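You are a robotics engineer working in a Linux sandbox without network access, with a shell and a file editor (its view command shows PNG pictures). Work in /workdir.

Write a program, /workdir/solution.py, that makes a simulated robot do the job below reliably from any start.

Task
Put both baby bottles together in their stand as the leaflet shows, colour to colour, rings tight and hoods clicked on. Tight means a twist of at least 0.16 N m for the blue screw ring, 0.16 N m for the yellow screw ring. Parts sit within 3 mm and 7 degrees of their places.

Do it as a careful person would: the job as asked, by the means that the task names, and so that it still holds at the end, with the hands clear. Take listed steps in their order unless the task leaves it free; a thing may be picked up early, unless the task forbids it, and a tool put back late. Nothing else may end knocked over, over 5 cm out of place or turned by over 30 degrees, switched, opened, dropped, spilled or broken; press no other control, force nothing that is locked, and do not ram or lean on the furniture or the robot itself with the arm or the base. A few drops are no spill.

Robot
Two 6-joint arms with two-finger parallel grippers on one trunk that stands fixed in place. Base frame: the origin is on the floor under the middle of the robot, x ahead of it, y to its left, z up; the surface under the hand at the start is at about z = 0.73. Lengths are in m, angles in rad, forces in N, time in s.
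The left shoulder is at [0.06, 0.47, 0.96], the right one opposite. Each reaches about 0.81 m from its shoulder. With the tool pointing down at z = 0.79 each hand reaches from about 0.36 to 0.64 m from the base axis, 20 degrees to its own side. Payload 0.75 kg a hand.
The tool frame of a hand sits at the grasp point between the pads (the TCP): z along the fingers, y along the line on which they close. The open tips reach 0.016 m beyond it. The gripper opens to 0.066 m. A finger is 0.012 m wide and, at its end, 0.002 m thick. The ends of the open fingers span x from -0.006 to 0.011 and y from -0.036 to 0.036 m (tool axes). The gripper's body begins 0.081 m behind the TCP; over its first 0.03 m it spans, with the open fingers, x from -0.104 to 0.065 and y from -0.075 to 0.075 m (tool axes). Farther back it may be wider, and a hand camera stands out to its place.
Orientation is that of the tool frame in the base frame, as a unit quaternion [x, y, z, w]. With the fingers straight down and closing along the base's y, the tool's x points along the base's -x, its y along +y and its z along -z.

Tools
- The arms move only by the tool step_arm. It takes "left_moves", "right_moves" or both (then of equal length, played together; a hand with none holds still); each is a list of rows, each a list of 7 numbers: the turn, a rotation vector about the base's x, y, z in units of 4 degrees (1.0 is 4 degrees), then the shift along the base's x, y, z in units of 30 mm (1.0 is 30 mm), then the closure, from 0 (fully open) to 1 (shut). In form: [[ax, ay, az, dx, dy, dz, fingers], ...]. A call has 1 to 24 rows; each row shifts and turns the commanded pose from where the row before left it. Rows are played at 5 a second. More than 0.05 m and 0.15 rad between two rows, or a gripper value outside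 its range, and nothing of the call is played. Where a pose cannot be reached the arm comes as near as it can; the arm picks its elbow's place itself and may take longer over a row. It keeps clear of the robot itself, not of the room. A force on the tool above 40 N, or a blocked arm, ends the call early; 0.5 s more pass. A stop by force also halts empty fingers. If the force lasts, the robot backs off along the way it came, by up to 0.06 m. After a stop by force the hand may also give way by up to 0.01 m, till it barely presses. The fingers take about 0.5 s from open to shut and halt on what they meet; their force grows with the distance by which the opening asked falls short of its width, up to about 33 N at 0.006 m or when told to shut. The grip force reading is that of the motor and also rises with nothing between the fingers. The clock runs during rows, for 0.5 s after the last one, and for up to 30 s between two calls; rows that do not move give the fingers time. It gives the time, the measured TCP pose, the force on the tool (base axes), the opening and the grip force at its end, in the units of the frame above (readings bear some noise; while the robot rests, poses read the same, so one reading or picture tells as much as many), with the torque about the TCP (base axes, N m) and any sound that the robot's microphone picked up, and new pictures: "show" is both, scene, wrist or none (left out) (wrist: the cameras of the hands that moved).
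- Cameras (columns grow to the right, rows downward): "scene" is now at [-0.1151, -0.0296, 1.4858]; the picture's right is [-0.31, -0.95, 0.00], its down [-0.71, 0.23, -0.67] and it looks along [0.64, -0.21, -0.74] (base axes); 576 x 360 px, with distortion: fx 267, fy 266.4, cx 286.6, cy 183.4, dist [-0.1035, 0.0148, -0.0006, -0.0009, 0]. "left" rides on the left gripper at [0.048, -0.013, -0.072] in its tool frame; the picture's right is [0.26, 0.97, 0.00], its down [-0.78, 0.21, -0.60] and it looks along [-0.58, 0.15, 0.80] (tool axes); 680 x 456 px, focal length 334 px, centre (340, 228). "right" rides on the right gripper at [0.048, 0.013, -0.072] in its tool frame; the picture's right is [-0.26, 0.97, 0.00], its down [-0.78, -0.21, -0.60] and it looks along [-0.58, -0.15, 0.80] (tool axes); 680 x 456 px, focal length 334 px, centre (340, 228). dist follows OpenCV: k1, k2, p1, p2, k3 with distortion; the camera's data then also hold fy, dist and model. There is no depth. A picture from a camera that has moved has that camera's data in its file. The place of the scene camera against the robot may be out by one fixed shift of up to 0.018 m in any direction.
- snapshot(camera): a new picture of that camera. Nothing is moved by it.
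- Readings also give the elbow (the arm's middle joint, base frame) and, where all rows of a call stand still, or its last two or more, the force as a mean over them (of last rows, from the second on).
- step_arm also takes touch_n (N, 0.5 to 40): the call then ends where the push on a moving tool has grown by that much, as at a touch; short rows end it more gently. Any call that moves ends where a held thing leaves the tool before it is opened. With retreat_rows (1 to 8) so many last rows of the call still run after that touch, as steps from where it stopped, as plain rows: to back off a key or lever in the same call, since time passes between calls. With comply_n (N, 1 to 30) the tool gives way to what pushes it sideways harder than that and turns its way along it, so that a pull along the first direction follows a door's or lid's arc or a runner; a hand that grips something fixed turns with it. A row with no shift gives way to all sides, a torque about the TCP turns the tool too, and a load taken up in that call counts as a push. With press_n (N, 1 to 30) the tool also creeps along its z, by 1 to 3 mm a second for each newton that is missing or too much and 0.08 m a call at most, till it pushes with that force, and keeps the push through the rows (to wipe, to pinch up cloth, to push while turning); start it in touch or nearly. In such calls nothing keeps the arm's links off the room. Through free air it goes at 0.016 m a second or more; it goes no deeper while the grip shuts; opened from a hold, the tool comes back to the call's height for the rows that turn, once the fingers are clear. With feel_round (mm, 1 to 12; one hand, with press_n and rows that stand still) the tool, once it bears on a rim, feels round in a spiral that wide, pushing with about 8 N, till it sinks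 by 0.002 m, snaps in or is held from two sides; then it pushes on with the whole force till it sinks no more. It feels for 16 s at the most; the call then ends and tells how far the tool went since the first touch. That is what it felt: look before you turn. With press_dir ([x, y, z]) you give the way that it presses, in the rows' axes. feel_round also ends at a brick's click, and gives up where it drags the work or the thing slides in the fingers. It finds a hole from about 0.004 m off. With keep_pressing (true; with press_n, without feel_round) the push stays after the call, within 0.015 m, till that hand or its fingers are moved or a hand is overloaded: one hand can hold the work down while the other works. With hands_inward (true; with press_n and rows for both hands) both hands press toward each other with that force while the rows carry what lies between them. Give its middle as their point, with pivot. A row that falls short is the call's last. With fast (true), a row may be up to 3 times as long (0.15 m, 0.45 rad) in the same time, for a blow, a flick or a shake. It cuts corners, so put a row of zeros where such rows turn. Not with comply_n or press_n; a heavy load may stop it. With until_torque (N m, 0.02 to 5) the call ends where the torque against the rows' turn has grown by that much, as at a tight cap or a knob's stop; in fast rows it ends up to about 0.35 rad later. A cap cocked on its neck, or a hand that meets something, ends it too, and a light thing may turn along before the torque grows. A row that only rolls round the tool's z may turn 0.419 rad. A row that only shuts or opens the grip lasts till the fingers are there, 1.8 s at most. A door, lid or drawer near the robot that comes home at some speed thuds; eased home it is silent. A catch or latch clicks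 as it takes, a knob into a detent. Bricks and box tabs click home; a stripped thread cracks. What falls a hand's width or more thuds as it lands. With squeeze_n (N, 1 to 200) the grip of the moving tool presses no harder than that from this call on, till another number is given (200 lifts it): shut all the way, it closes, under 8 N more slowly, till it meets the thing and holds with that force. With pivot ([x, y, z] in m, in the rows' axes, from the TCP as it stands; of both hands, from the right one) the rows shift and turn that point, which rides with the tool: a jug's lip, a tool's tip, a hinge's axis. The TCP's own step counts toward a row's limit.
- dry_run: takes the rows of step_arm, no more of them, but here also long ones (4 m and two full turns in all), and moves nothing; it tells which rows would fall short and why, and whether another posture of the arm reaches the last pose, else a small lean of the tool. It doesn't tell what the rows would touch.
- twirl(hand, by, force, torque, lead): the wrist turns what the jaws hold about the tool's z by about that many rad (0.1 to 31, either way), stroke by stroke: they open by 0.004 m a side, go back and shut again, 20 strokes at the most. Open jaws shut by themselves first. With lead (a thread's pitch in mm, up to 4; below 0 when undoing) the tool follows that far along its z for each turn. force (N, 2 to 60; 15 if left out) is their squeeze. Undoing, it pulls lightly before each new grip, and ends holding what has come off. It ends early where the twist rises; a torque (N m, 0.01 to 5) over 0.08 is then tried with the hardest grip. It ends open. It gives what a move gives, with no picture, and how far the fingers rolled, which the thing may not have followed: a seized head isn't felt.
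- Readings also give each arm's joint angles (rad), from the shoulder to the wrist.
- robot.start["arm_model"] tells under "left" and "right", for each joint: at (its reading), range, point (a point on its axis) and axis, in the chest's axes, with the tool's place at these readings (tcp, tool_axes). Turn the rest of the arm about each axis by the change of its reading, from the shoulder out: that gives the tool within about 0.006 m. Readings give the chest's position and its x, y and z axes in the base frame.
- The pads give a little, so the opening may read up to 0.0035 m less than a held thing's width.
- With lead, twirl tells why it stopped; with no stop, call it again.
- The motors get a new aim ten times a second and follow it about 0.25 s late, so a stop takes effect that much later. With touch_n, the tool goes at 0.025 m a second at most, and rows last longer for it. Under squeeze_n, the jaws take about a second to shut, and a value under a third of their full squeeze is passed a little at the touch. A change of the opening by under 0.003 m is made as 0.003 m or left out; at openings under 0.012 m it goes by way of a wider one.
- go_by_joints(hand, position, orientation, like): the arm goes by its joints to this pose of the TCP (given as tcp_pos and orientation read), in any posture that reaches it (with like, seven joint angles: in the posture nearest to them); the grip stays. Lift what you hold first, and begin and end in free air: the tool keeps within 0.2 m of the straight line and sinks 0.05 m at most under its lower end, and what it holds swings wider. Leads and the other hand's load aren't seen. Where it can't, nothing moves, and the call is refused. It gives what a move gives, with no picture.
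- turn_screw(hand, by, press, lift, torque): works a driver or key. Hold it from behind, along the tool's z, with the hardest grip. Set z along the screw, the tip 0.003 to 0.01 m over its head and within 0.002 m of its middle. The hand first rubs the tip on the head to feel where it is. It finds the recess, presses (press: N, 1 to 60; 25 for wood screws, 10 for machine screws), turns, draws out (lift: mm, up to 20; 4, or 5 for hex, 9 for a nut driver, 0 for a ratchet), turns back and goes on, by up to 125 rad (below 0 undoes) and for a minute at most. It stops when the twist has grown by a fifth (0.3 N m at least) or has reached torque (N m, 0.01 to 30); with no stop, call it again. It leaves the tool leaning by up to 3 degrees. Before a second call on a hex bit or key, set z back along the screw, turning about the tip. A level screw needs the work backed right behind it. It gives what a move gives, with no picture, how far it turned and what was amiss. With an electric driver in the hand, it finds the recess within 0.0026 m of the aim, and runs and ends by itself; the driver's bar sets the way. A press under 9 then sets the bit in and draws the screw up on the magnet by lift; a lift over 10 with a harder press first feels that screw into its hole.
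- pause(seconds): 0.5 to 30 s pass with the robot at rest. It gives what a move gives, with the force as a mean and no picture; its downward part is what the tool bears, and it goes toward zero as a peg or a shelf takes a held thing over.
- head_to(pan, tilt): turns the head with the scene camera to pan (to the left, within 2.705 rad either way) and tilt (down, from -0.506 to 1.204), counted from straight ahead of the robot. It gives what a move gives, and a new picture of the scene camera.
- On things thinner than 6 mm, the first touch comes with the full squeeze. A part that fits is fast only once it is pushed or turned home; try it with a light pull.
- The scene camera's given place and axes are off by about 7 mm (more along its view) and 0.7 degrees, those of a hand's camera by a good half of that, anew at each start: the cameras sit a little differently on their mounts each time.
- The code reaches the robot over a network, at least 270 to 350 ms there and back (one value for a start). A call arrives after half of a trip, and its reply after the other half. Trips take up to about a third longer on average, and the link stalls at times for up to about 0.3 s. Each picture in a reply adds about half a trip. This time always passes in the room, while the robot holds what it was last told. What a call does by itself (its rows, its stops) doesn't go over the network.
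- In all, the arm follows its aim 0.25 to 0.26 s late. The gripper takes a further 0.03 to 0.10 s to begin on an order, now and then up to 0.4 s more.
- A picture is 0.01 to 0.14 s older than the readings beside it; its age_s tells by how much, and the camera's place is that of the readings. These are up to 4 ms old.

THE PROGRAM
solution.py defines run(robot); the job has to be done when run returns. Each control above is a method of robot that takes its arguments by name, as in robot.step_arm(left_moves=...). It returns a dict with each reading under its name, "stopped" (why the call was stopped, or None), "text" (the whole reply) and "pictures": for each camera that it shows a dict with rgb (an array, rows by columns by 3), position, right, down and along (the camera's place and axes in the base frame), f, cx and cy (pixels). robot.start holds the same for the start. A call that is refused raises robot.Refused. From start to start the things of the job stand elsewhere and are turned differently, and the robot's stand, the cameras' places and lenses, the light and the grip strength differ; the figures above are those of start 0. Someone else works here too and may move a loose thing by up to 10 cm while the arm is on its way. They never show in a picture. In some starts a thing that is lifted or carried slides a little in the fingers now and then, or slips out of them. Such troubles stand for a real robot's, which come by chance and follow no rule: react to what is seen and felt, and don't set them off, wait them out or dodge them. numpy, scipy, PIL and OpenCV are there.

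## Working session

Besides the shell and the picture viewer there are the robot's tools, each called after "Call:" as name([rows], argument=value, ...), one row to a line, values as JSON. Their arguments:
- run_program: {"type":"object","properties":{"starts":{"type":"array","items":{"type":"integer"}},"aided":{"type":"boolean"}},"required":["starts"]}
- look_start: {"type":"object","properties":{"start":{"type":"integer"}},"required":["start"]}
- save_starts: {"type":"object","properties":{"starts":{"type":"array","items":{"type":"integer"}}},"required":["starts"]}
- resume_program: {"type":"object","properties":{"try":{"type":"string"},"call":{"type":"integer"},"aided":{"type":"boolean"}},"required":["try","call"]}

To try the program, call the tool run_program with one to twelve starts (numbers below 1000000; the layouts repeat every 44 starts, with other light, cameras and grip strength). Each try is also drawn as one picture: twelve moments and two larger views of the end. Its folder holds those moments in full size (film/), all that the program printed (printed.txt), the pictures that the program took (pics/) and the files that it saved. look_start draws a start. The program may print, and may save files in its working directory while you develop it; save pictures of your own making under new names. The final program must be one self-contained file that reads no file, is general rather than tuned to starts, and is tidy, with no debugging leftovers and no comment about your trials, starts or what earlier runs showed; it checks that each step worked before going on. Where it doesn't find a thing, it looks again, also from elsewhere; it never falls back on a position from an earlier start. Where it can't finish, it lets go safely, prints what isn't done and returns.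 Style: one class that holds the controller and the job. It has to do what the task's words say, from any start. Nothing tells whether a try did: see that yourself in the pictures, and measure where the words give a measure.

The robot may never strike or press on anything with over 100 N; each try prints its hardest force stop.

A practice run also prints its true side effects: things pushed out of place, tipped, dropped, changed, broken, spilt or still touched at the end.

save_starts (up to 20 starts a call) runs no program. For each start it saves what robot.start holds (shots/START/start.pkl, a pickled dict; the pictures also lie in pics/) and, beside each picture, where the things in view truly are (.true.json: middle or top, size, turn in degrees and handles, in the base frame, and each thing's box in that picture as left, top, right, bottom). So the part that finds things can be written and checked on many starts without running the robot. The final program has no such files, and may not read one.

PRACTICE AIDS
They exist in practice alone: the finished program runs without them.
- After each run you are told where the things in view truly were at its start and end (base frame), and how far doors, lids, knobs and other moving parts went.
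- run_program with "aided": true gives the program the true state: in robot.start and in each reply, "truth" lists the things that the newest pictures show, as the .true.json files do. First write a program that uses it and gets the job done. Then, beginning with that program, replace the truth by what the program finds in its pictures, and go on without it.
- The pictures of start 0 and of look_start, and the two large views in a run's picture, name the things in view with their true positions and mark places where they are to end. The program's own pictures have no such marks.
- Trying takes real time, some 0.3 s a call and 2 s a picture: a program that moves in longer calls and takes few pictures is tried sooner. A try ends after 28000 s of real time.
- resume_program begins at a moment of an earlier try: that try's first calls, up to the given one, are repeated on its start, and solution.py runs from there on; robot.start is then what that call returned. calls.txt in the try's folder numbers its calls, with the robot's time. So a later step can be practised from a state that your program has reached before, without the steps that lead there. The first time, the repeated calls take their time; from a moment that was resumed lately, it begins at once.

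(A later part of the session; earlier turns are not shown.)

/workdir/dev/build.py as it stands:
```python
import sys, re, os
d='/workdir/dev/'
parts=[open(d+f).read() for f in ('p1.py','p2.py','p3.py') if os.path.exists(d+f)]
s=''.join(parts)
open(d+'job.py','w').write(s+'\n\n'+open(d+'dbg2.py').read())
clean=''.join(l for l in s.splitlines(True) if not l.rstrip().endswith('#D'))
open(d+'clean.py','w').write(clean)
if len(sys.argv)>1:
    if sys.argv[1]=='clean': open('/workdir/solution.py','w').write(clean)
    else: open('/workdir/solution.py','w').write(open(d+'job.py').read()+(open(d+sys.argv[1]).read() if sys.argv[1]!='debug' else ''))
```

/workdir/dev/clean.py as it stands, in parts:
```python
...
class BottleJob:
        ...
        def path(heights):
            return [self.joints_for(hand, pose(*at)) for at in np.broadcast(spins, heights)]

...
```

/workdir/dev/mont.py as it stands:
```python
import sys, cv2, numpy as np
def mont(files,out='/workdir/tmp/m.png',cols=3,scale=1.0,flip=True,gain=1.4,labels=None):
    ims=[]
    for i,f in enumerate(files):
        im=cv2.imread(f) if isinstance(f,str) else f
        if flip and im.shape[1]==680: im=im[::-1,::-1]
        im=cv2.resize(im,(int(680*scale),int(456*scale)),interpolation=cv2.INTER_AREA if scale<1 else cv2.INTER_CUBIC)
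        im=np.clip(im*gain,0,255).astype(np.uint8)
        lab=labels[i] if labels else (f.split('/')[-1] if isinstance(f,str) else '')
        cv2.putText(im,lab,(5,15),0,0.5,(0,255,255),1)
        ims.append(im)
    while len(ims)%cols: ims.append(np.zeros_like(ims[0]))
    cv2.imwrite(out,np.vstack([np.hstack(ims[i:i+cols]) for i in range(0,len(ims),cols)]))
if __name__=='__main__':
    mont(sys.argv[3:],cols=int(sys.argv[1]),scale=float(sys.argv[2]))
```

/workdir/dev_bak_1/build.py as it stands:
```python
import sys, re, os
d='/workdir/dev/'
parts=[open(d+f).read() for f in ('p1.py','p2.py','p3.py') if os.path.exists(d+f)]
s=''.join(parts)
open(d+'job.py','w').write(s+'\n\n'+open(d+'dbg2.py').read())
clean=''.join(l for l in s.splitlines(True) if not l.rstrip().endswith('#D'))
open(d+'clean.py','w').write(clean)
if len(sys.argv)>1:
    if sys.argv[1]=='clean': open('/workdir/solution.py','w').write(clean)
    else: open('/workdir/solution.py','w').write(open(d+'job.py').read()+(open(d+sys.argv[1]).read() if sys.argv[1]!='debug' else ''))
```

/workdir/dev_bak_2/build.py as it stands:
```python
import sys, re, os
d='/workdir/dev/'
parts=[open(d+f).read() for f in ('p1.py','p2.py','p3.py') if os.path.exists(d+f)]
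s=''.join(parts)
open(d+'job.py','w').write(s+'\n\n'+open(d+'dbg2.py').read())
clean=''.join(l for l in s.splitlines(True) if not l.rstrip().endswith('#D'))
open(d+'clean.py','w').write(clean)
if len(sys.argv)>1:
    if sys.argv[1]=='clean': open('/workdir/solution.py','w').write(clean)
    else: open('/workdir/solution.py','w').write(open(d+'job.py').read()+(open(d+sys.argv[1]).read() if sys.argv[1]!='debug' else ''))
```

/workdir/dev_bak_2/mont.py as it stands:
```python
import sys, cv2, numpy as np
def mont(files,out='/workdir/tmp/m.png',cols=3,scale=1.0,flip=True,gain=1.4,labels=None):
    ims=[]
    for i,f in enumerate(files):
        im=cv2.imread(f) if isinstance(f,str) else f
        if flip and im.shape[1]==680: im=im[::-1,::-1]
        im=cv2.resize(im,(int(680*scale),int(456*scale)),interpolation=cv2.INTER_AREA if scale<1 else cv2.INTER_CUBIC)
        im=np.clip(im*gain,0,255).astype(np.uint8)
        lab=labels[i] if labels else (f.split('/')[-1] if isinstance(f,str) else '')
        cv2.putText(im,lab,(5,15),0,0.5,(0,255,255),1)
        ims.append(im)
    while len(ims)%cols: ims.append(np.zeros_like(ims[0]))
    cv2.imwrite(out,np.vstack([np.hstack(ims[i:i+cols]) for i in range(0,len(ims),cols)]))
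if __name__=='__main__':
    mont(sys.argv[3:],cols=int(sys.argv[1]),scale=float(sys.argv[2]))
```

View /workdir/runs/038_start38/film.png

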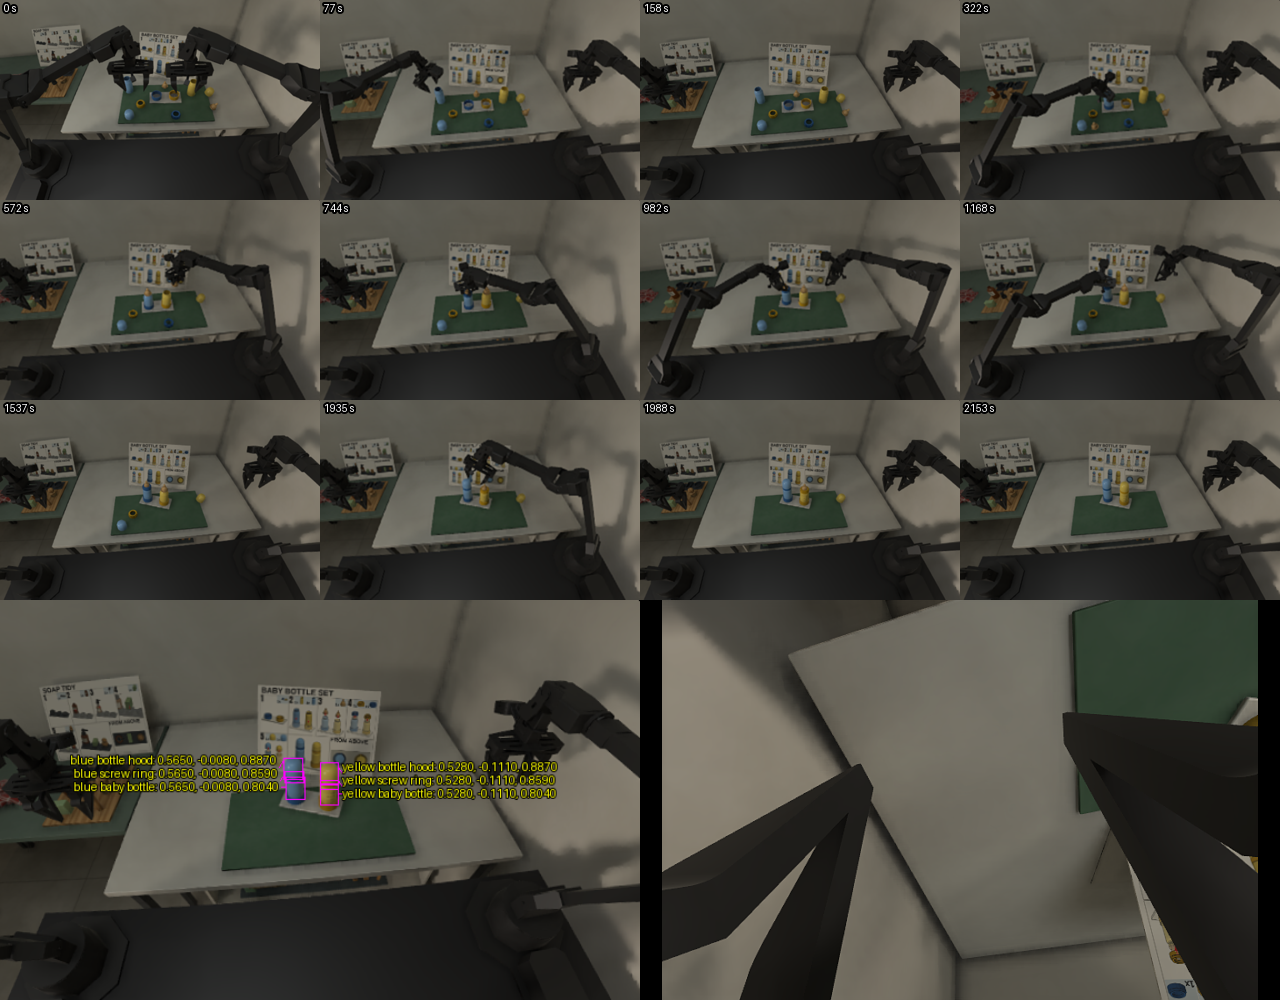

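```bash
cd /workdir; sed -n '285,345p;392,402p' runs/038_start38/notes.txt | grep -v "confirm\|guess" | cut -c1-170; sed -n '286,292p;311,316p' runs/038_start38/calls.txt | cut -c1-400
```

```text
== tighten the blue ring  call 264 t=696.2 cpu 74
   stroke right lean 0.40 spins 1.34 0.26
      stand 0.88 True moved [0.9 0.2 0.1] yaw -1.4
   ring 0.86 height 107.0 -> 106.5 TRUE z 0.855 rel 352 bottle 136.0 [0.502, -0.011, 0.804] stand yaw -90.0
      settle 0 miss [ 0.2  0.1 -0. ] 0.002
      turn 2 F [11.4, 9.4, 0.0] T [-0.05, 0.04, 0.09] w 0.0657 p [503.9 -21.4 896.7]
      turn 2 F [8.7, 8.4, -2.1] T [-0.01, 0.03, 0.1] w 0.0657 p [502.6 -20.1 896.9]
      turn 2 F [-3.2, -4.9, -2.2] T [0.05, 0.0, 0.06] w 0.0657 p [500.5 -20.9 900.7]
      stand 0.85 True moved [ 1.1 -0.7  0.2] yaw -0.1
   height 106.5 off [-0.2 -0.5  0.2] TRUE z 0.855 rel 352 bottle 136.0 [0.502, -0.011, 0.804] stand yaw -90.0
      settle 0 miss [-0.3 -0.7 -1. ] 0.005
      gripped 0.0467 28.8
      turn 12 F [-5.8, -5.6, 22.3] T [0.26, -0.2, 0.17] w 0.0467 p [497.7 -16.4 888.5]
      stand 0.89 True moved [-0.1 -0.3  0.6] yaw -0.7
   height 106.0 off [ 0.2 -0.9  0.9] TRUE z 0.854 rel 290 bottle 137.0 [0.503, -0.011, 0.804] stand yaw -90.0
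      settle 0 miss [ 0.1 -0.9  1.3] 0.002
   ! t=757.7 call 289 stopped in row 1 (right hand): the held thing left the tool; the commanded pose is now the measured one []
  !! the right arm stopped short: stopped in row 1 (right hand): the held thing left the tool; the commanded pose is now the measured one t=757.7 calls=289
      stand 0.77 True moved [ 6.9 20.7 -1.9] yaw -2.6
      stand 0.86 True moved [-1.2 -0.3  1.3] yaw -2.7
   stroke left lean 0.50 spins -0.12 -1.47
      stand 0.84 True moved [ 0.1  0.1 -0.3] yaw -3.0
   ring 0.77 height 106.0 -> 105.6 TRUE z 0.854 rel 278 bottle 136.0 [0.511, 0.009, 0.804] stand yaw -92.0
      settle 0 miss [-2.1 -0.9 -0.3] 0.007
      turn 2 F [8.6, -11.6, -1.0] T [0.06, -0.01, 0.07] w 0.066 p [507.3   6.9 895.4]
      turn 2 F [7.7, -10.1, -1.9] T [0.02, 0.07, 0.08] w 0.066 p [508.1   8.7 895. ]
      turn 2 F [5.4, -6.3, -1.6] T [0.07, 0.01, 0.05] w 0.066 p [507.6   9.9 895.4]
      stand 0.84 True moved [-0.3 -0.3 -0.2] yaw -3.1
   height 105.6 off [-0.2 -0.3 -0.4] TRUE z 0.854 rel 278 bottle 136.0 [0.511, 0.009, 0.804] stand yaw -92.0
      settle 0 miss [-2.  -1.7  0.1] 0.007
      settle 1 miss [0.8 0.4 0.2] 0.007
      gripped 0.0000 22.1
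  !! the left hand's fingers didn't close on their part t=819.7 calls=314
      stand 0.79 True moved [23.7 -6.3 -0.9] yaw -12.7
      stand 0.84 True moved [-0.8  0.1  0.4] yaw -12.9
   stroke left lean 0.60 spins -0.23 -1.31
      stand 0.84 True moved [-0.5 -0.3  0.5] yaw -13.2
   ring 0.86 height 105.6 -> 105.7 TRUE z 0.854 rel 266 bottle 151.0 [0.542, 0.001, 0.804] stand yaw -102.0
      settle 0 miss [ 0.5 -0.1  3.5] 0.010
      settle 1 miss [-0.9  1.  -6.3] 0.008
      settle 2 miss [-0.8  0.9 -2.8] 0.010
      turn 2 F [8.7, -11.2, -1.0] T [0.05, 0.04, 0.07] w 0.066 p [536.7  -1.1 892.6]
      turn 2 F [8.3, -10.3, -1.5] T [0.07, 0.07, 0.06] w 0.066 p [537.6  -0.2 892.7]
      turn 2 F [-7.4, 5.8, -1.0] T [-0.01, 0.03, 0.04] w 0.066 p [537.8   1.3 905.3]
      stand 0.85 True moved [ 0.1 -0.1 -0.2] yaw -13.0
   height 105.7 off [-0.4  0.1 -0. ] TRUE z 0.854 rel 266 bottle 151.0 [0.542, 0.001, 0.804] stand yaw -102.0
      settle 0 miss [-0.3  0.1  3. ] 0.006
      settle 1 miss [ 0.2 -0.5  0.8] 0.008
      gripped 0.0529 29.2
      stand 0.83 True moved [ 0.1 -0.4 -0.5] yaw -13.3
   height 102.6 off [ 0.1 -1.8 -0.8] TRUE z 0.851 rel 256 bottle 143.0 [0.542, -0.001, 0.804] stand yaw -103.0
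      settle 0 miss [-0.5  1.5 -1.4] 0.015
      settle 1 miss [ 0.9 -1.8  4.1] 0.012
      settle 2 miss [ 0.2  0.5 -0. ] 0.014
      gripped 0.0000 22.8
  !! the left hand's fingers didn't close on their part t=1093.1 calls=419
286 750.9 s step_arm
287 752.1 s step_arm
288 755.8 s step_arm
289 757.7 s step_arm
290 758.7 s step_arm
291 760.1 s step_arm
292 765.8 s step_arm
311 810.5 s step_arm
312 814.4 s step_arm
313 818.0 s step_arm
314 819.7 s step_arm
315 820.8 s step_arm
316 822.2 s step_arm
```

```bash
cd /workdir; ls runs/038_start38/dbg | grep "^0[23]" | tr '\n' ' '; python3 tmp/sk.py 038_start38 "[274,283,284,285,310,311,309,308,307]" 2 1.0
```

```text
0208_held.pkl 0211_held.pkl 0211_stand.pkl 0213_held.pkl 0213_stand.pkl 0217_held.pkl 0217_stand.pkl 0219_held.pkl 0219_stand.pkl 0222_held.pkl 0226_seat.pkl 0226_stand.pkl 0230_near.pkl 0238_held.pkl 0240_held.pkl 0240_stand.pkl 0242_held.pkl 0242_stand.pkl 0245_held.pkl 0245_stand.pkl 0248_held.pkl 0248_stand.pkl 0255_held.pkl 0255_stand.pkl 0257_held.pkl 0257_stand.pkl 0260_held.pkl 0264_seat.pkl 0264_stand.pkl 0270_stand.pkl 0272_stand.pkl 0279_stand.pkl 0287_stand.pkl 0294_stand.pkl 0296_stand.pkl 0300_stand.pkl 0302_stand.pkl 0304_stand.pkl 0311_stand.pkl 0320_stand.pkl 0323_stand.pkl 0328_stand.pkl 0330_stand.pkl 0332_stand.pkl 0341_stand.pkl 0354_stand.pkl 0371_stand.pkl 0379_stand.pkl 0388_stand.pkl 
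```

```bash
cd /workdir; python3 tmp/sk.py 038_start38 "[279,287,311,332]" 2 1.0; grep -h -A1 "gripped" runs/03[5-8]*/notes.txt | grep gripped | awk '$3>27{print substr($2,1,5)}' | sort | uniq -c; grep -h "stroke " runs/03[4-8]*/notes.txt | sort | uniq -c
```

```text
      1 0.025
      3 0.045
    130 0.046
      1 0.049
     42 0.052
     39 0.053
      1    stroke left lean 0.00 spins 0.85 -2.66
      1    stroke left lean 0.10 spins 0.25 -1.91
      1    stroke left lean 0.10 spins 0.38 -2.05
      1    stroke left lean 0.20 spins 0.38 -2.05
      1    stroke left lean 0.20 spins 0.39 -2.04
      1    stroke left lean 0.30 spins 0.04 -1.58
      1    stroke left lean 0.50 spins -0.12 -1.47
      1    stroke left lean 0.60 spins -0.23 -1.31
      1    stroke left lean 0.70 spins -0.35 -1.16
      1    stroke right lean 0.00 spins 2.32 -1.19
      1    stroke right lean 0.00 spins 2.33 -1.18
      1    stroke right lean 0.00 spins 2.40 -1.11
      2    stroke right lean 0.00 spins 2.50 -1.01
      4    stroke right lean 0.00 spins 2.55 -0.96
      1    stroke right lean 0.00 spins 2.56 -0.95
      1    stroke right lean 0.00 spins 2.57 -0.94
      1    stroke right lean 0.00 spins 2.62 -0.89
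      1    stroke right lean 0.10 spins 2.29 -0.41
      1    stroke right lean 0.20 spins 1.69 -0.20
      1    stroke right lean 0.20 spins 1.73 -0.43
      1    stroke right lean 0.40 spins 1.34 0.26
```

View /workdir/tmp/m.png

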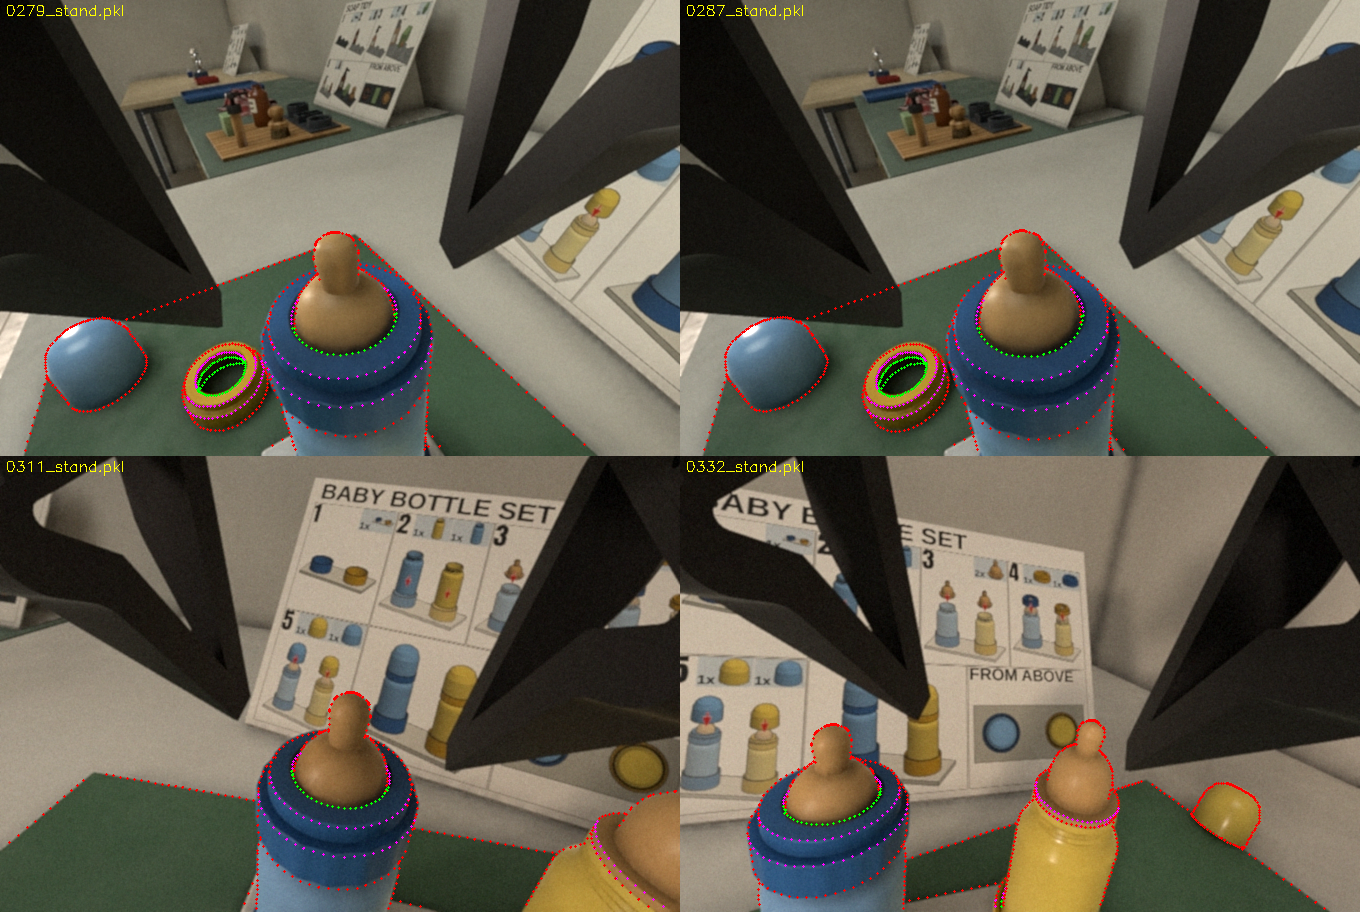

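```bash
cd /workdir; cat > dev/r_x.py <<'E'
def run(robot):
    hand="right"
    def go(c,rows=1,**o):
        r=robot.step_arm(**{hand+"_moves":[[0,0,0,0,0,0,c]]*rows},show="wrist",**o)
        t={x['name']:x for x in r.get('truth',[])}
        print(c,r['stopped'],r[hand+'_tcp_pos'],r[hand+'_gripper_width'],r[hand+'_finger_force'],r[hand+'_ft_force'],[(n,t[n]['centre'],t[n]['tilt']) for n in t if n in('blue screw ring',)])
        return r
    go(0.0)
    for c in (0.15,0.22,0.28,0.34,0.42,1.0): go(c,2)
E
python3 dev/build.py r_x.py
```

```text
(no output)
```

Call:
resume_program(try="038_start38", call=288, aided=true)

```text
start 38: the program ran to its end; ended at 766 s after 7 calls; force stops 0; side effects: blue ring is still touched; picture: runs/039_start38/film.png
truly, at the start (base frame, m): blue baby bottle middle [0.57, 0.171, 0.796], turned 149.0 degrees; bottle teat middle [0.599, -0.067, 0.764], turned 82.0 degrees; yellow baby bottle middle [0.532, -0.236, 0.796], turned -15.0 degrees; bottle teat middle [0.413, -0.361, 0.76], turned 82.0 degrees; blue screw ring middle [0.362, -0.119, 0.75], turned 82.0 degrees; blue bottle hood middle [0.367, 0.15, 0.764], turned 88.0 degrees; yellow screw ring middle [0.448, 0.089, 0.75], turned 118.0 degrees; yellow bottle hood middle [0.53, -0.359, 0.761], turned 66.0 degrees; green draining board middle [0.47, -0.065, 0.735], turned -90.0 degrees; bottle stand middle [0.5, -0.065, 0.759], turned -90.0 degrees
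truly, at the end (base frame, m): blue baby bottle middle [0.502, -0.012, 0.804], turned 137.0 degrees; bottle teat middle [0.501, -0.012, 0.879], turned 71.0 degrees; yellow baby bottle middle [0.502, -0.121, 0.804], turned -16.0 degrees; bottle teat middle [0.503, -0.121, 0.878], turned -173.0 degrees; blue screw ring middle [0.501, -0.012, 0.865], turned 67.0 degrees; blue bottle hood middle [0.367, 0.15, 0.764], turned 88.0 degrees; yellow screw ring middle [0.448, 0.089, 0.75], turned 118.0 degrees; yellow bottle hood middle [0.53, -0.359, 0.761], turned 66.0 degrees; bottle stand middle [0.502, -0.066, 0.759], turned -90.0 degrees; green draining board middle [0.47, -0.065, 0.735], turned -90.0 degrees; bottle leaflet middle [0.781, -0.099, 0.863], turned -103.0 degrees
0.0 None [0.5022, -0.0159, 0.8864] 0.0656 0.0 [-1.5, -0.8, 2.8] [('blue screw ring', [0.503, -0.011, 0.865], 0)]
0.15 None [0.5022, -0.016, 0.8845] 0.0555 0.5 [3.4, 3.6, 1.6] [('blue screw ring', [0.502, -0.011, 0.865], 0)]
0.22 None [0.5017, -0.0174, 0.8841] 0.054 13.2 [-8.7, -7.9, 0.1] [('blue screw ring', [0.501, -0.012, 0.865], 0)]
0.28 None [0.5018, -0.0175, 0.8842] 0.0537 28.4 [-6.8, -6.2, -0.3] [('blue screw ring', [0.501, -0.012, 0.865], 0)]
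0.34 None [0.5018, -0.0175, 0.8842] 0.0537 28.3 [-6.7, -6.2, 0.0] [('blue screw ring', [0.501, -0.012, 0.865], 0)]
0.42 None [0.5019, -0.0175, 0.8842] 0.0537 28.3 [-7.3, -4.4, 0.7] [('blue screw ring', [0.501, -0.012, 0.865], 0)]
1.0 None [0.5019, -0.0175, 0.8841] 0.0537 27.8 [-5.5, -4.9, 1.4] [('blue screw ring', [0.501, -0.012, 0.865], 0)]
```

```bash
cd /workdir; ls runs/039_start38/pics | head -30; cat dev/mont.py; python3 - <<'E'
import sys,glob,cv2; sys.path.insert(0,'dev')
from mont import mont
fs=sorted(glob.glob('runs/039_start38/pics/*right.png'))
ims=[cv2.resize(cv2.imread(f)[100:400,150:550],None,fx=1.7,fy=1.7,interpolation=cv2.INTER_CUBIC) for f in fs[-7:][:4]]
mont(ims,cols=2,scale=1.0,gain=1.6,labels=[f[-20:] for f in fs[-7:][:4]])
E
```

```text
336_right.json
336_right.png
337_right.json
337_right.png
338_right.json
338_right.png
339_right.json
339_right.png
340_right.json
340_right.png
341_right.json
341_right.png
342_right.json
342_right.png
import sys, cv2, numpy as np
def mont(files,out='/workdir/tmp/m.png',cols=3,scale=1.0,flip=True,gain=1.4,labels=None):
    ims=[]
    for i,f in enumerate(files):
        im=cv2.imread(f) if isinstance(f,str) else f
        if flip and im.shape[1]==680: im=im[::-1,::-1]
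        im=cv2.resize(im,(int(680*scale),int(456*scale)),interpolation=cv2.INTER_AREA if scale<1 else cv2.INTER_CUBIC)
        im=np.clip(im*gain,0,255).astype(np.uint8)
        lab=labels[i] if labels else (f.split('/')[-1] if isinstance(f,str) else '')
        cv2.putText(im,lab,(5,15),0,0.5,(0,255,255),1)
        ims.append(im)
    while len(ims)%cols: ims.append(np.zeros_like(ims[0]))
    cv2.imwrite(out,np.vstack([np.hstack(ims[i:i+cols]) for i in range(0,len(ims),cols)]))
if __name__=='__main__':
    mont(sys.argv[3:],cols=int(sys.argv[1]),scale=float(sys.argv[2]))
```

View /workdir/tmp/m.png

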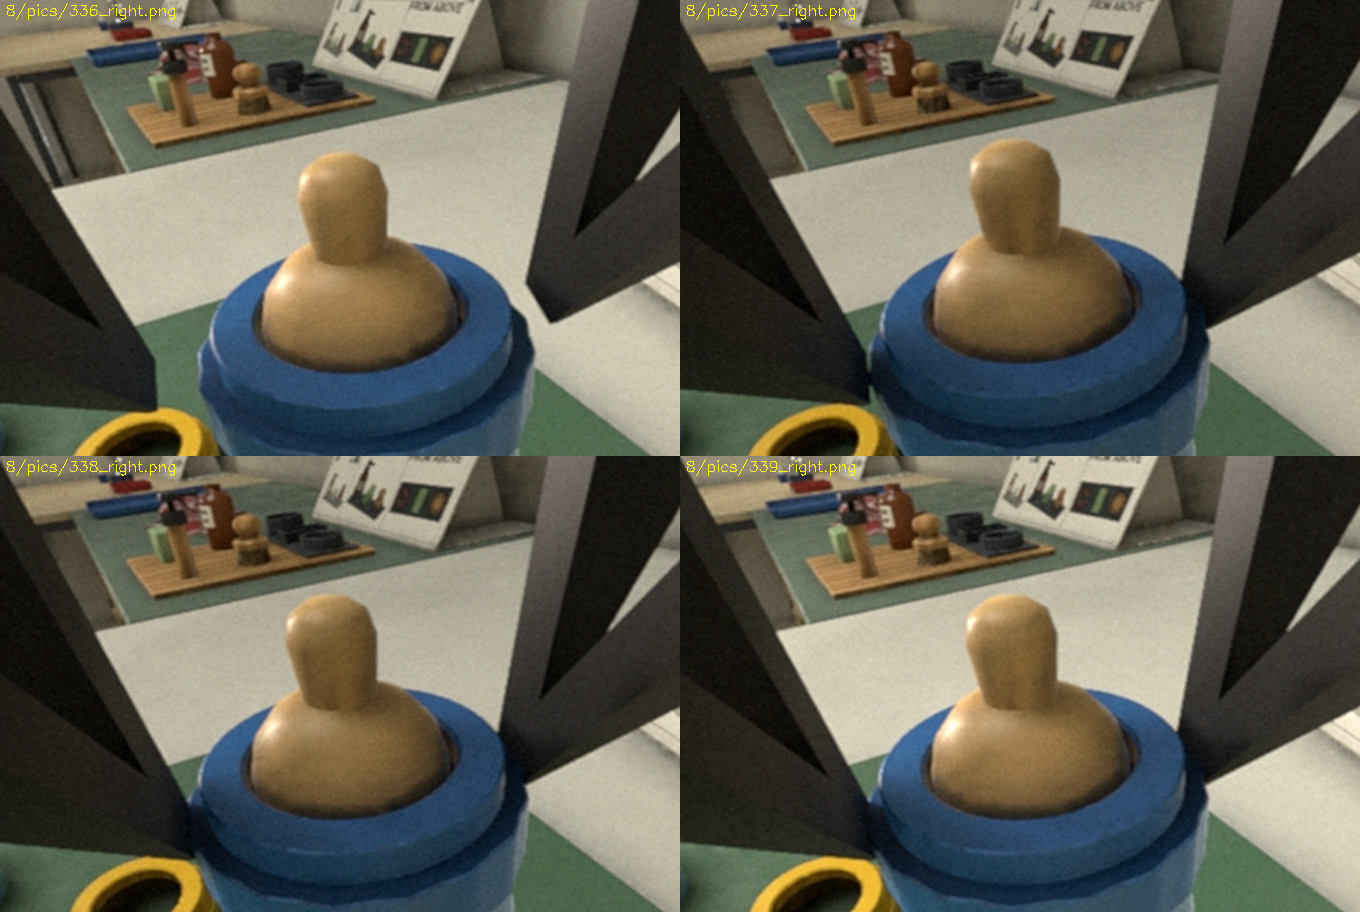

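```bash
cd /workdir; cat > dev/r_x.py <<'E'
def run(robot):
    hand="right"
    def go(c,rows=1,dz=0,show=False,**o):
        r=robot.step_arm(**{hand+"_moves":[[0,0,0,0,0,dz/30/rows,c]]*rows},**({"show":"wrist"} if show else {}),**o)
        if show:
            t={x['name']:x for x in r.get('truth',[])}
            print(' ',c,o,r['stopped'] and r['stopped'][:60],r[hand+'_tcp_pos'],r[hand+'_gripper_width'],r[hand+'_finger_force'],[(t[n]['centre'],t[n]['tilt']) for n in t if n in('blue screw ring',)])
        return r
    for mode in ("gentle","fast"):
        print(mode)
        for k in range(7):
            if mode=="gentle":
                r=go(1.0,squeeze_n=6); print('   light',r[hand+'_gripper_width'],r[hand+'_finger_force'],r['t'])
            r=go(1.0,squeeze_n=200,show=True)
            if r[hand+'_gripper_width']<0.01: return
            go(0.0)
            go(0.0,3,12); go(0.0,4,-12+(1.0 if k<6 else -6.0))
E
python3 dev/build.py r_x.py
```

```text
(no output)
```

Call:
resume_program(try="038_start38", call=288, aided=true)

```text
start 38: the program ran to its end; ended at 837 s after 48 calls; force stops 0; side effects: blue ring is still touched; picture: runs/040_start38/film.png
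truly, at the start (base frame, m): blue baby bottle middle [0.57, 0.171, 0.796], turned 149.0 degrees; bottle teat middle [0.599, -0.067, 0.764], turned 82.0 degrees; yellow baby bottle middle [0.532, -0.236, 0.796], turned -15.0 degrees; bottle teat middle [0.413, -0.361, 0.76], turned 82.0 degrees; blue screw ring middle [0.362, -0.119, 0.75], turned 82.0 degrees; blue bottle hood middle [0.367, 0.15, 0.764], turned 88.0 degrees; yellow screw ring middle [0.448, 0.089, 0.75], turned 118.0 degrees; yellow bottle hood middle [0.53, -0.359, 0.761], turned 66.0 degrees; green draining board middle [0.47, -0.065, 0.735], turned -90.0 degrees; bottle stand middle [0.5, -0.065, 0.759], turned -90.0 degrees
truly, at the end (base frame, m): blue baby bottle middle [0.511, 0.015, 0.805], turned 131.0 degrees; bottle teat middle [0.511, 0.016, 0.879], turned 72.0 degrees; yellow baby bottle middle [0.502, -0.094, 0.804], turned -20.0 degrees; bottle teat middle [0.502, -0.095, 0.878], turned -177.0 degrees; blue screw ring middle [0.511, 0.017, 0.865], turned 53.0 degrees; blue bottle hood middle [0.367, 0.15, 0.764], turned 88.0 degrees; yellow screw ring middle [0.448, 0.089, 0.75], turned 118.0 degrees; yellow bottle hood middle [0.53, -0.359, 0.761], turned 66.0 degrees; bottle stand middle [0.507, -0.04, 0.759], turned -95.0 degrees; green draining board middle [0.47, -0.065, 0.735], turned -90.0 degrees; bottle leaflet middle [0.781, -0.099, 0.863], turned -103.0 degrees
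gentle
   light 0.0545 5.2 757.7
  1.0 {'squeeze_n': 200} None [0.5022, -0.0169, 0.8844] 0.0537 28.2 [([0.502, -0.012, 0.865], 0)]
   light 0.0537 7.0 765.6
  1.0 {'squeeze_n': 200} None [0.5028, -0.018, 0.885] 0.0531 27.9 [([0.503, -0.01, 0.865], 0)]
   light 0.0537 5.1 774.0
  1.0 {'squeeze_n': 200} None [0.5016, -0.0191, 0.8817] 0.0531 27.8 [([0.502, -0.01, 0.865], 0)]
   light 0.0535 7.6 782.5
  1.0 {'squeeze_n': 200} None [0.5042, -0.0172, 0.8872] 0.0529 27.3 [([0.504, -0.011, 0.865], 1)]
   light 0.0536 7.1 791.5
  1.0 {'squeeze_n': 200} None [0.5029, -0.0185, 0.8839] 0.0531 28.1 [([0.503, -0.01, 0.865], 0)]
   light 0.0508 6.6 800.7
  1.0 {'squeeze_n': 200} None [0.5037, -0.0186, 0.886] 0.0502 28.4 [([0.506, -0.001, 0.867], 6)]
   light 0.0506 6.0 808.6
  1.0 {'squeeze_n': 200} None [0.5039, -0.0192, 0.8865] 0.0499 27.9 [([0.506, -0.001, 0.867], 6)]
fast
  1.0 {'squeeze_n': 200} None [0.5033, -0.0195, 0.8814] 0.0539 28.5 [([0.503, -0.011, 0.865], 0)]
  1.0 {'squeeze_n': 200} None [0.5048, -0.0174, 0.8829] 0.0539 29.0 [([0.505, -0.011, 0.865], 1)]
  1.0 {'squeeze_n': 200} None [0.5044, -0.018, 0.8845] 0.0537 28.8 [([0.504, -0.012, 0.865], 1)]
  1.0 {'squeeze_n': 200} None [0.5049, -0.0189, 0.8863] 0.0 22.4 [([0.511, 0.017, 0.865], 1)]
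```

```bash
cd /workdir; grep -n -i "collar\|rim" dev/exp.py dev/base.py dev/core.py dev_bak_1/*.py 2>/dev/null | grep -v "trim" | head -30; ls runs | head -60 | tr '\n' ' '; for r in runs/00* runs/01[0-6]*; do echo "$r: $(grep -c . $r/printed.txt 2>/dev/null) $(grep -m2 -i 'stroke\|turn' $r/printed.txt 2>/dev/null | cut -c1-150 | tr '\n' '|')"; done | head -50
```

```text
dev_bak_1/clean.py:46:COLLAR = SimpleNamespace(low=0.0152, depth=0.006, width=0.0465)
dev_bak_1/clean.py:1057:                grasp = grasp_of(COLLAR, lean)
dev_bak_1/clean.py:1230:    def grip_collar(self, hand, pose):
dev_bak_1/clean.py:1231:        """Grips a ring by its narrow collar, the fingertips just over the ledge; gives the pose that did it."""
dev_bak_1/clean.py:1234:            error = self.grip(hand, 1.0, squeeze_n=200) - COLLAR.width
dev_bak_1/clean.py:1240:        raise RuntimeError("the fingers don't find the ring's collar")
dev_bak_1/clean.py:1270:            offset = self.grip_collar(hand, pose(spins[0], 0))[0][2] - pose(spins[0], 0)[0][2]
dev_bak_1/job.py:46:COLLAR = SimpleNamespace(low=0.0152, depth=0.006, width=0.0465)
dev_bak_1/job.py:1065:                grasp = grasp_of(COLLAR, lean)
dev_bak_1/job.py:1252:    def grip_collar(self, hand, pose):
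dev_bak_1/job.py:1253:        """Grips a ring by its narrow collar, the fingertips just over the ledge; gives the pose that did it."""
dev_bak_1/job.py:1256:            error = self.grip(hand, 1.0, squeeze_n=200) - COLLAR.width
dev_bak_1/job.py:1259:            self.note(f"      collar width error {error:.4f}")  #D
dev_bak_1/job.py:1263:        raise RuntimeError("the fingers don't find the ring's collar")
dev_bak_1/job.py:1295:            offset = self.grip_collar(hand, pose(spins[0], 0))[0][2] - pose(spins[0], 0)[0][2]
dev_bak_1/p1.py:46:COLLAR = SimpleNamespace(low=0.0152, depth=0.006, width=0.0465)
dev_bak_1/p3.py:147:                grasp = grasp_of(COLLAR, lean)
dev_bak_1/p3.py:334:    def grip_collar(self, hand, pose):
dev_bak_1/p3.py:335:        """Grips a ring by its narrow collar, the fingertips just over the ledge; gives the pose that did it."""
dev_bak_1/p3.py:338:            error = self.grip(hand, 1.0, squeeze_n=200) - COLLAR.width
dev_bak_1/p3.py:341:            self.note(f"      collar width error {error:.4f}")  #D
dev_bak_1/p3.py:345:        raise RuntimeError("the fingers don't find the ring's collar")
dev_bak_1/p3.py:377:            offset = self.grip_collar(hand, pose(spins[0], 0))[0][2] - pose(spins[0], 0)[0][2]
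002_start1 005_start0 006_start0 007_start0 008_start1 008_start10 008_start2 008_start6 009_start1 009_start10 009_start2 009_start6 010_start1 010_start10 010_start2 010_start6 011_start13 012_start13 013_start1 013_start13 014_start13 015_start13 016_start13 017_start13 018_start13 019_start13 020_start13 021_start13 022_start13 023_start13 024_start13 025_start13 026_start13 027_start13 028_start13 029_start13 030_start13 031_start0 031_start41 031_start5 032_start0 033_start0 033_start1 033_start13 033_start2 034_start0 034_start13 034_start20 034_start3 034_start30 034_start41 034_start5 034_start7 035_start0 035_start13 035_start41 035_start5 036_start13 037_start0 037_start20 runs/002_start1:  
runs/005_start0: 240 right joints allow a turn about the tool's z of: [2.967, -2.967]|left joints allow a turn about the tool's z of: [4.189, -1.92]|
runs/006_start0: 23 
runs/007_start0: 9 
runs/008_start1: 11 
runs/008_start10: 11 
runs/008_start2: 11 
runs/008_start6: 11 
runs/009_start1: 18 
runs/009_start10: 25 
runs/009_start2: 18 
runs/009_start6: 18 
runs/010_start1: 0 
runs/010_start10: 0 
runs/010_start2: 0 
runs/010_start6: 0 
runs/011_start13: 12 
runs/012_start13: 0 
runs/013_start1: 1 
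runs/013_start13: 1 
runs/014_start13:  
runs/015_start13: 0 
runs/016_start13: 0 
```

```bash
cd /workdir; for r in runs/01[3-9]_start13 runs/02*_start13 runs/030_start13; do f=$r/notes.txt; [ -f $f ] && echo "$r: $(grep -c 'turn ' $f) $(grep -m1 'turn [0-9]' $f | cut -c1-130) | $(grep -m1 '!!' $f | cut -c1-80)"; done; grep -h "turn [0-9]\|ring \|height" runs/01[6-9]_start13/notes.txt | head -40 | cut -c1-170; sed -n 1,12p dev_bak_1/p3.py >/dev/null; grep -n "def stroke" -A22 dev_bak_1/p3.py | head -40
```

```text
runs/013_start13: 0  | 
runs/015_start13: 0  | 
runs/019_start13: 0  | 
runs/020_start13: 5  | 
runs/021_start13: 10  | 
runs/022_start13: 18  | 
runs/024_start13: 16  | 
runs/025_start13: 22 turn 0.08 t=213.4 right p[ 392.5 -122.2  872.2] z[ 0.409  0.098 -0.907] q5 1.02 F[-0.6, -2.0, 19.7] T[0.05, 0.0, 0.1] w0.0536 gf32 | 
runs/026_start13: 0  | 
runs/027_start13: 0  | 
runs/028_start13: 0  | 
runs/029_start13: 0  | 
runs/030_start13: 0  | 
      TRUE blue screw ring [0.308, -0.265, 0.75] yaw 42.0 tilt 0 z [0.74, 0.761] {}
      TRUE yellow screw ring [0.403, -0.119, 0.904] yaw 48.0 tilt 2 z [0.892, 0.915] {}
      TRUE blue screw ring [0.308, -0.265, 0.75] yaw 42.0 tilt 0 z [0.74, 0.761] {}
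      TRUE yellow screw ring [0.404, -0.117, 0.866] yaw 48.0 tilt 2 z [0.854, 0.877] {}
```

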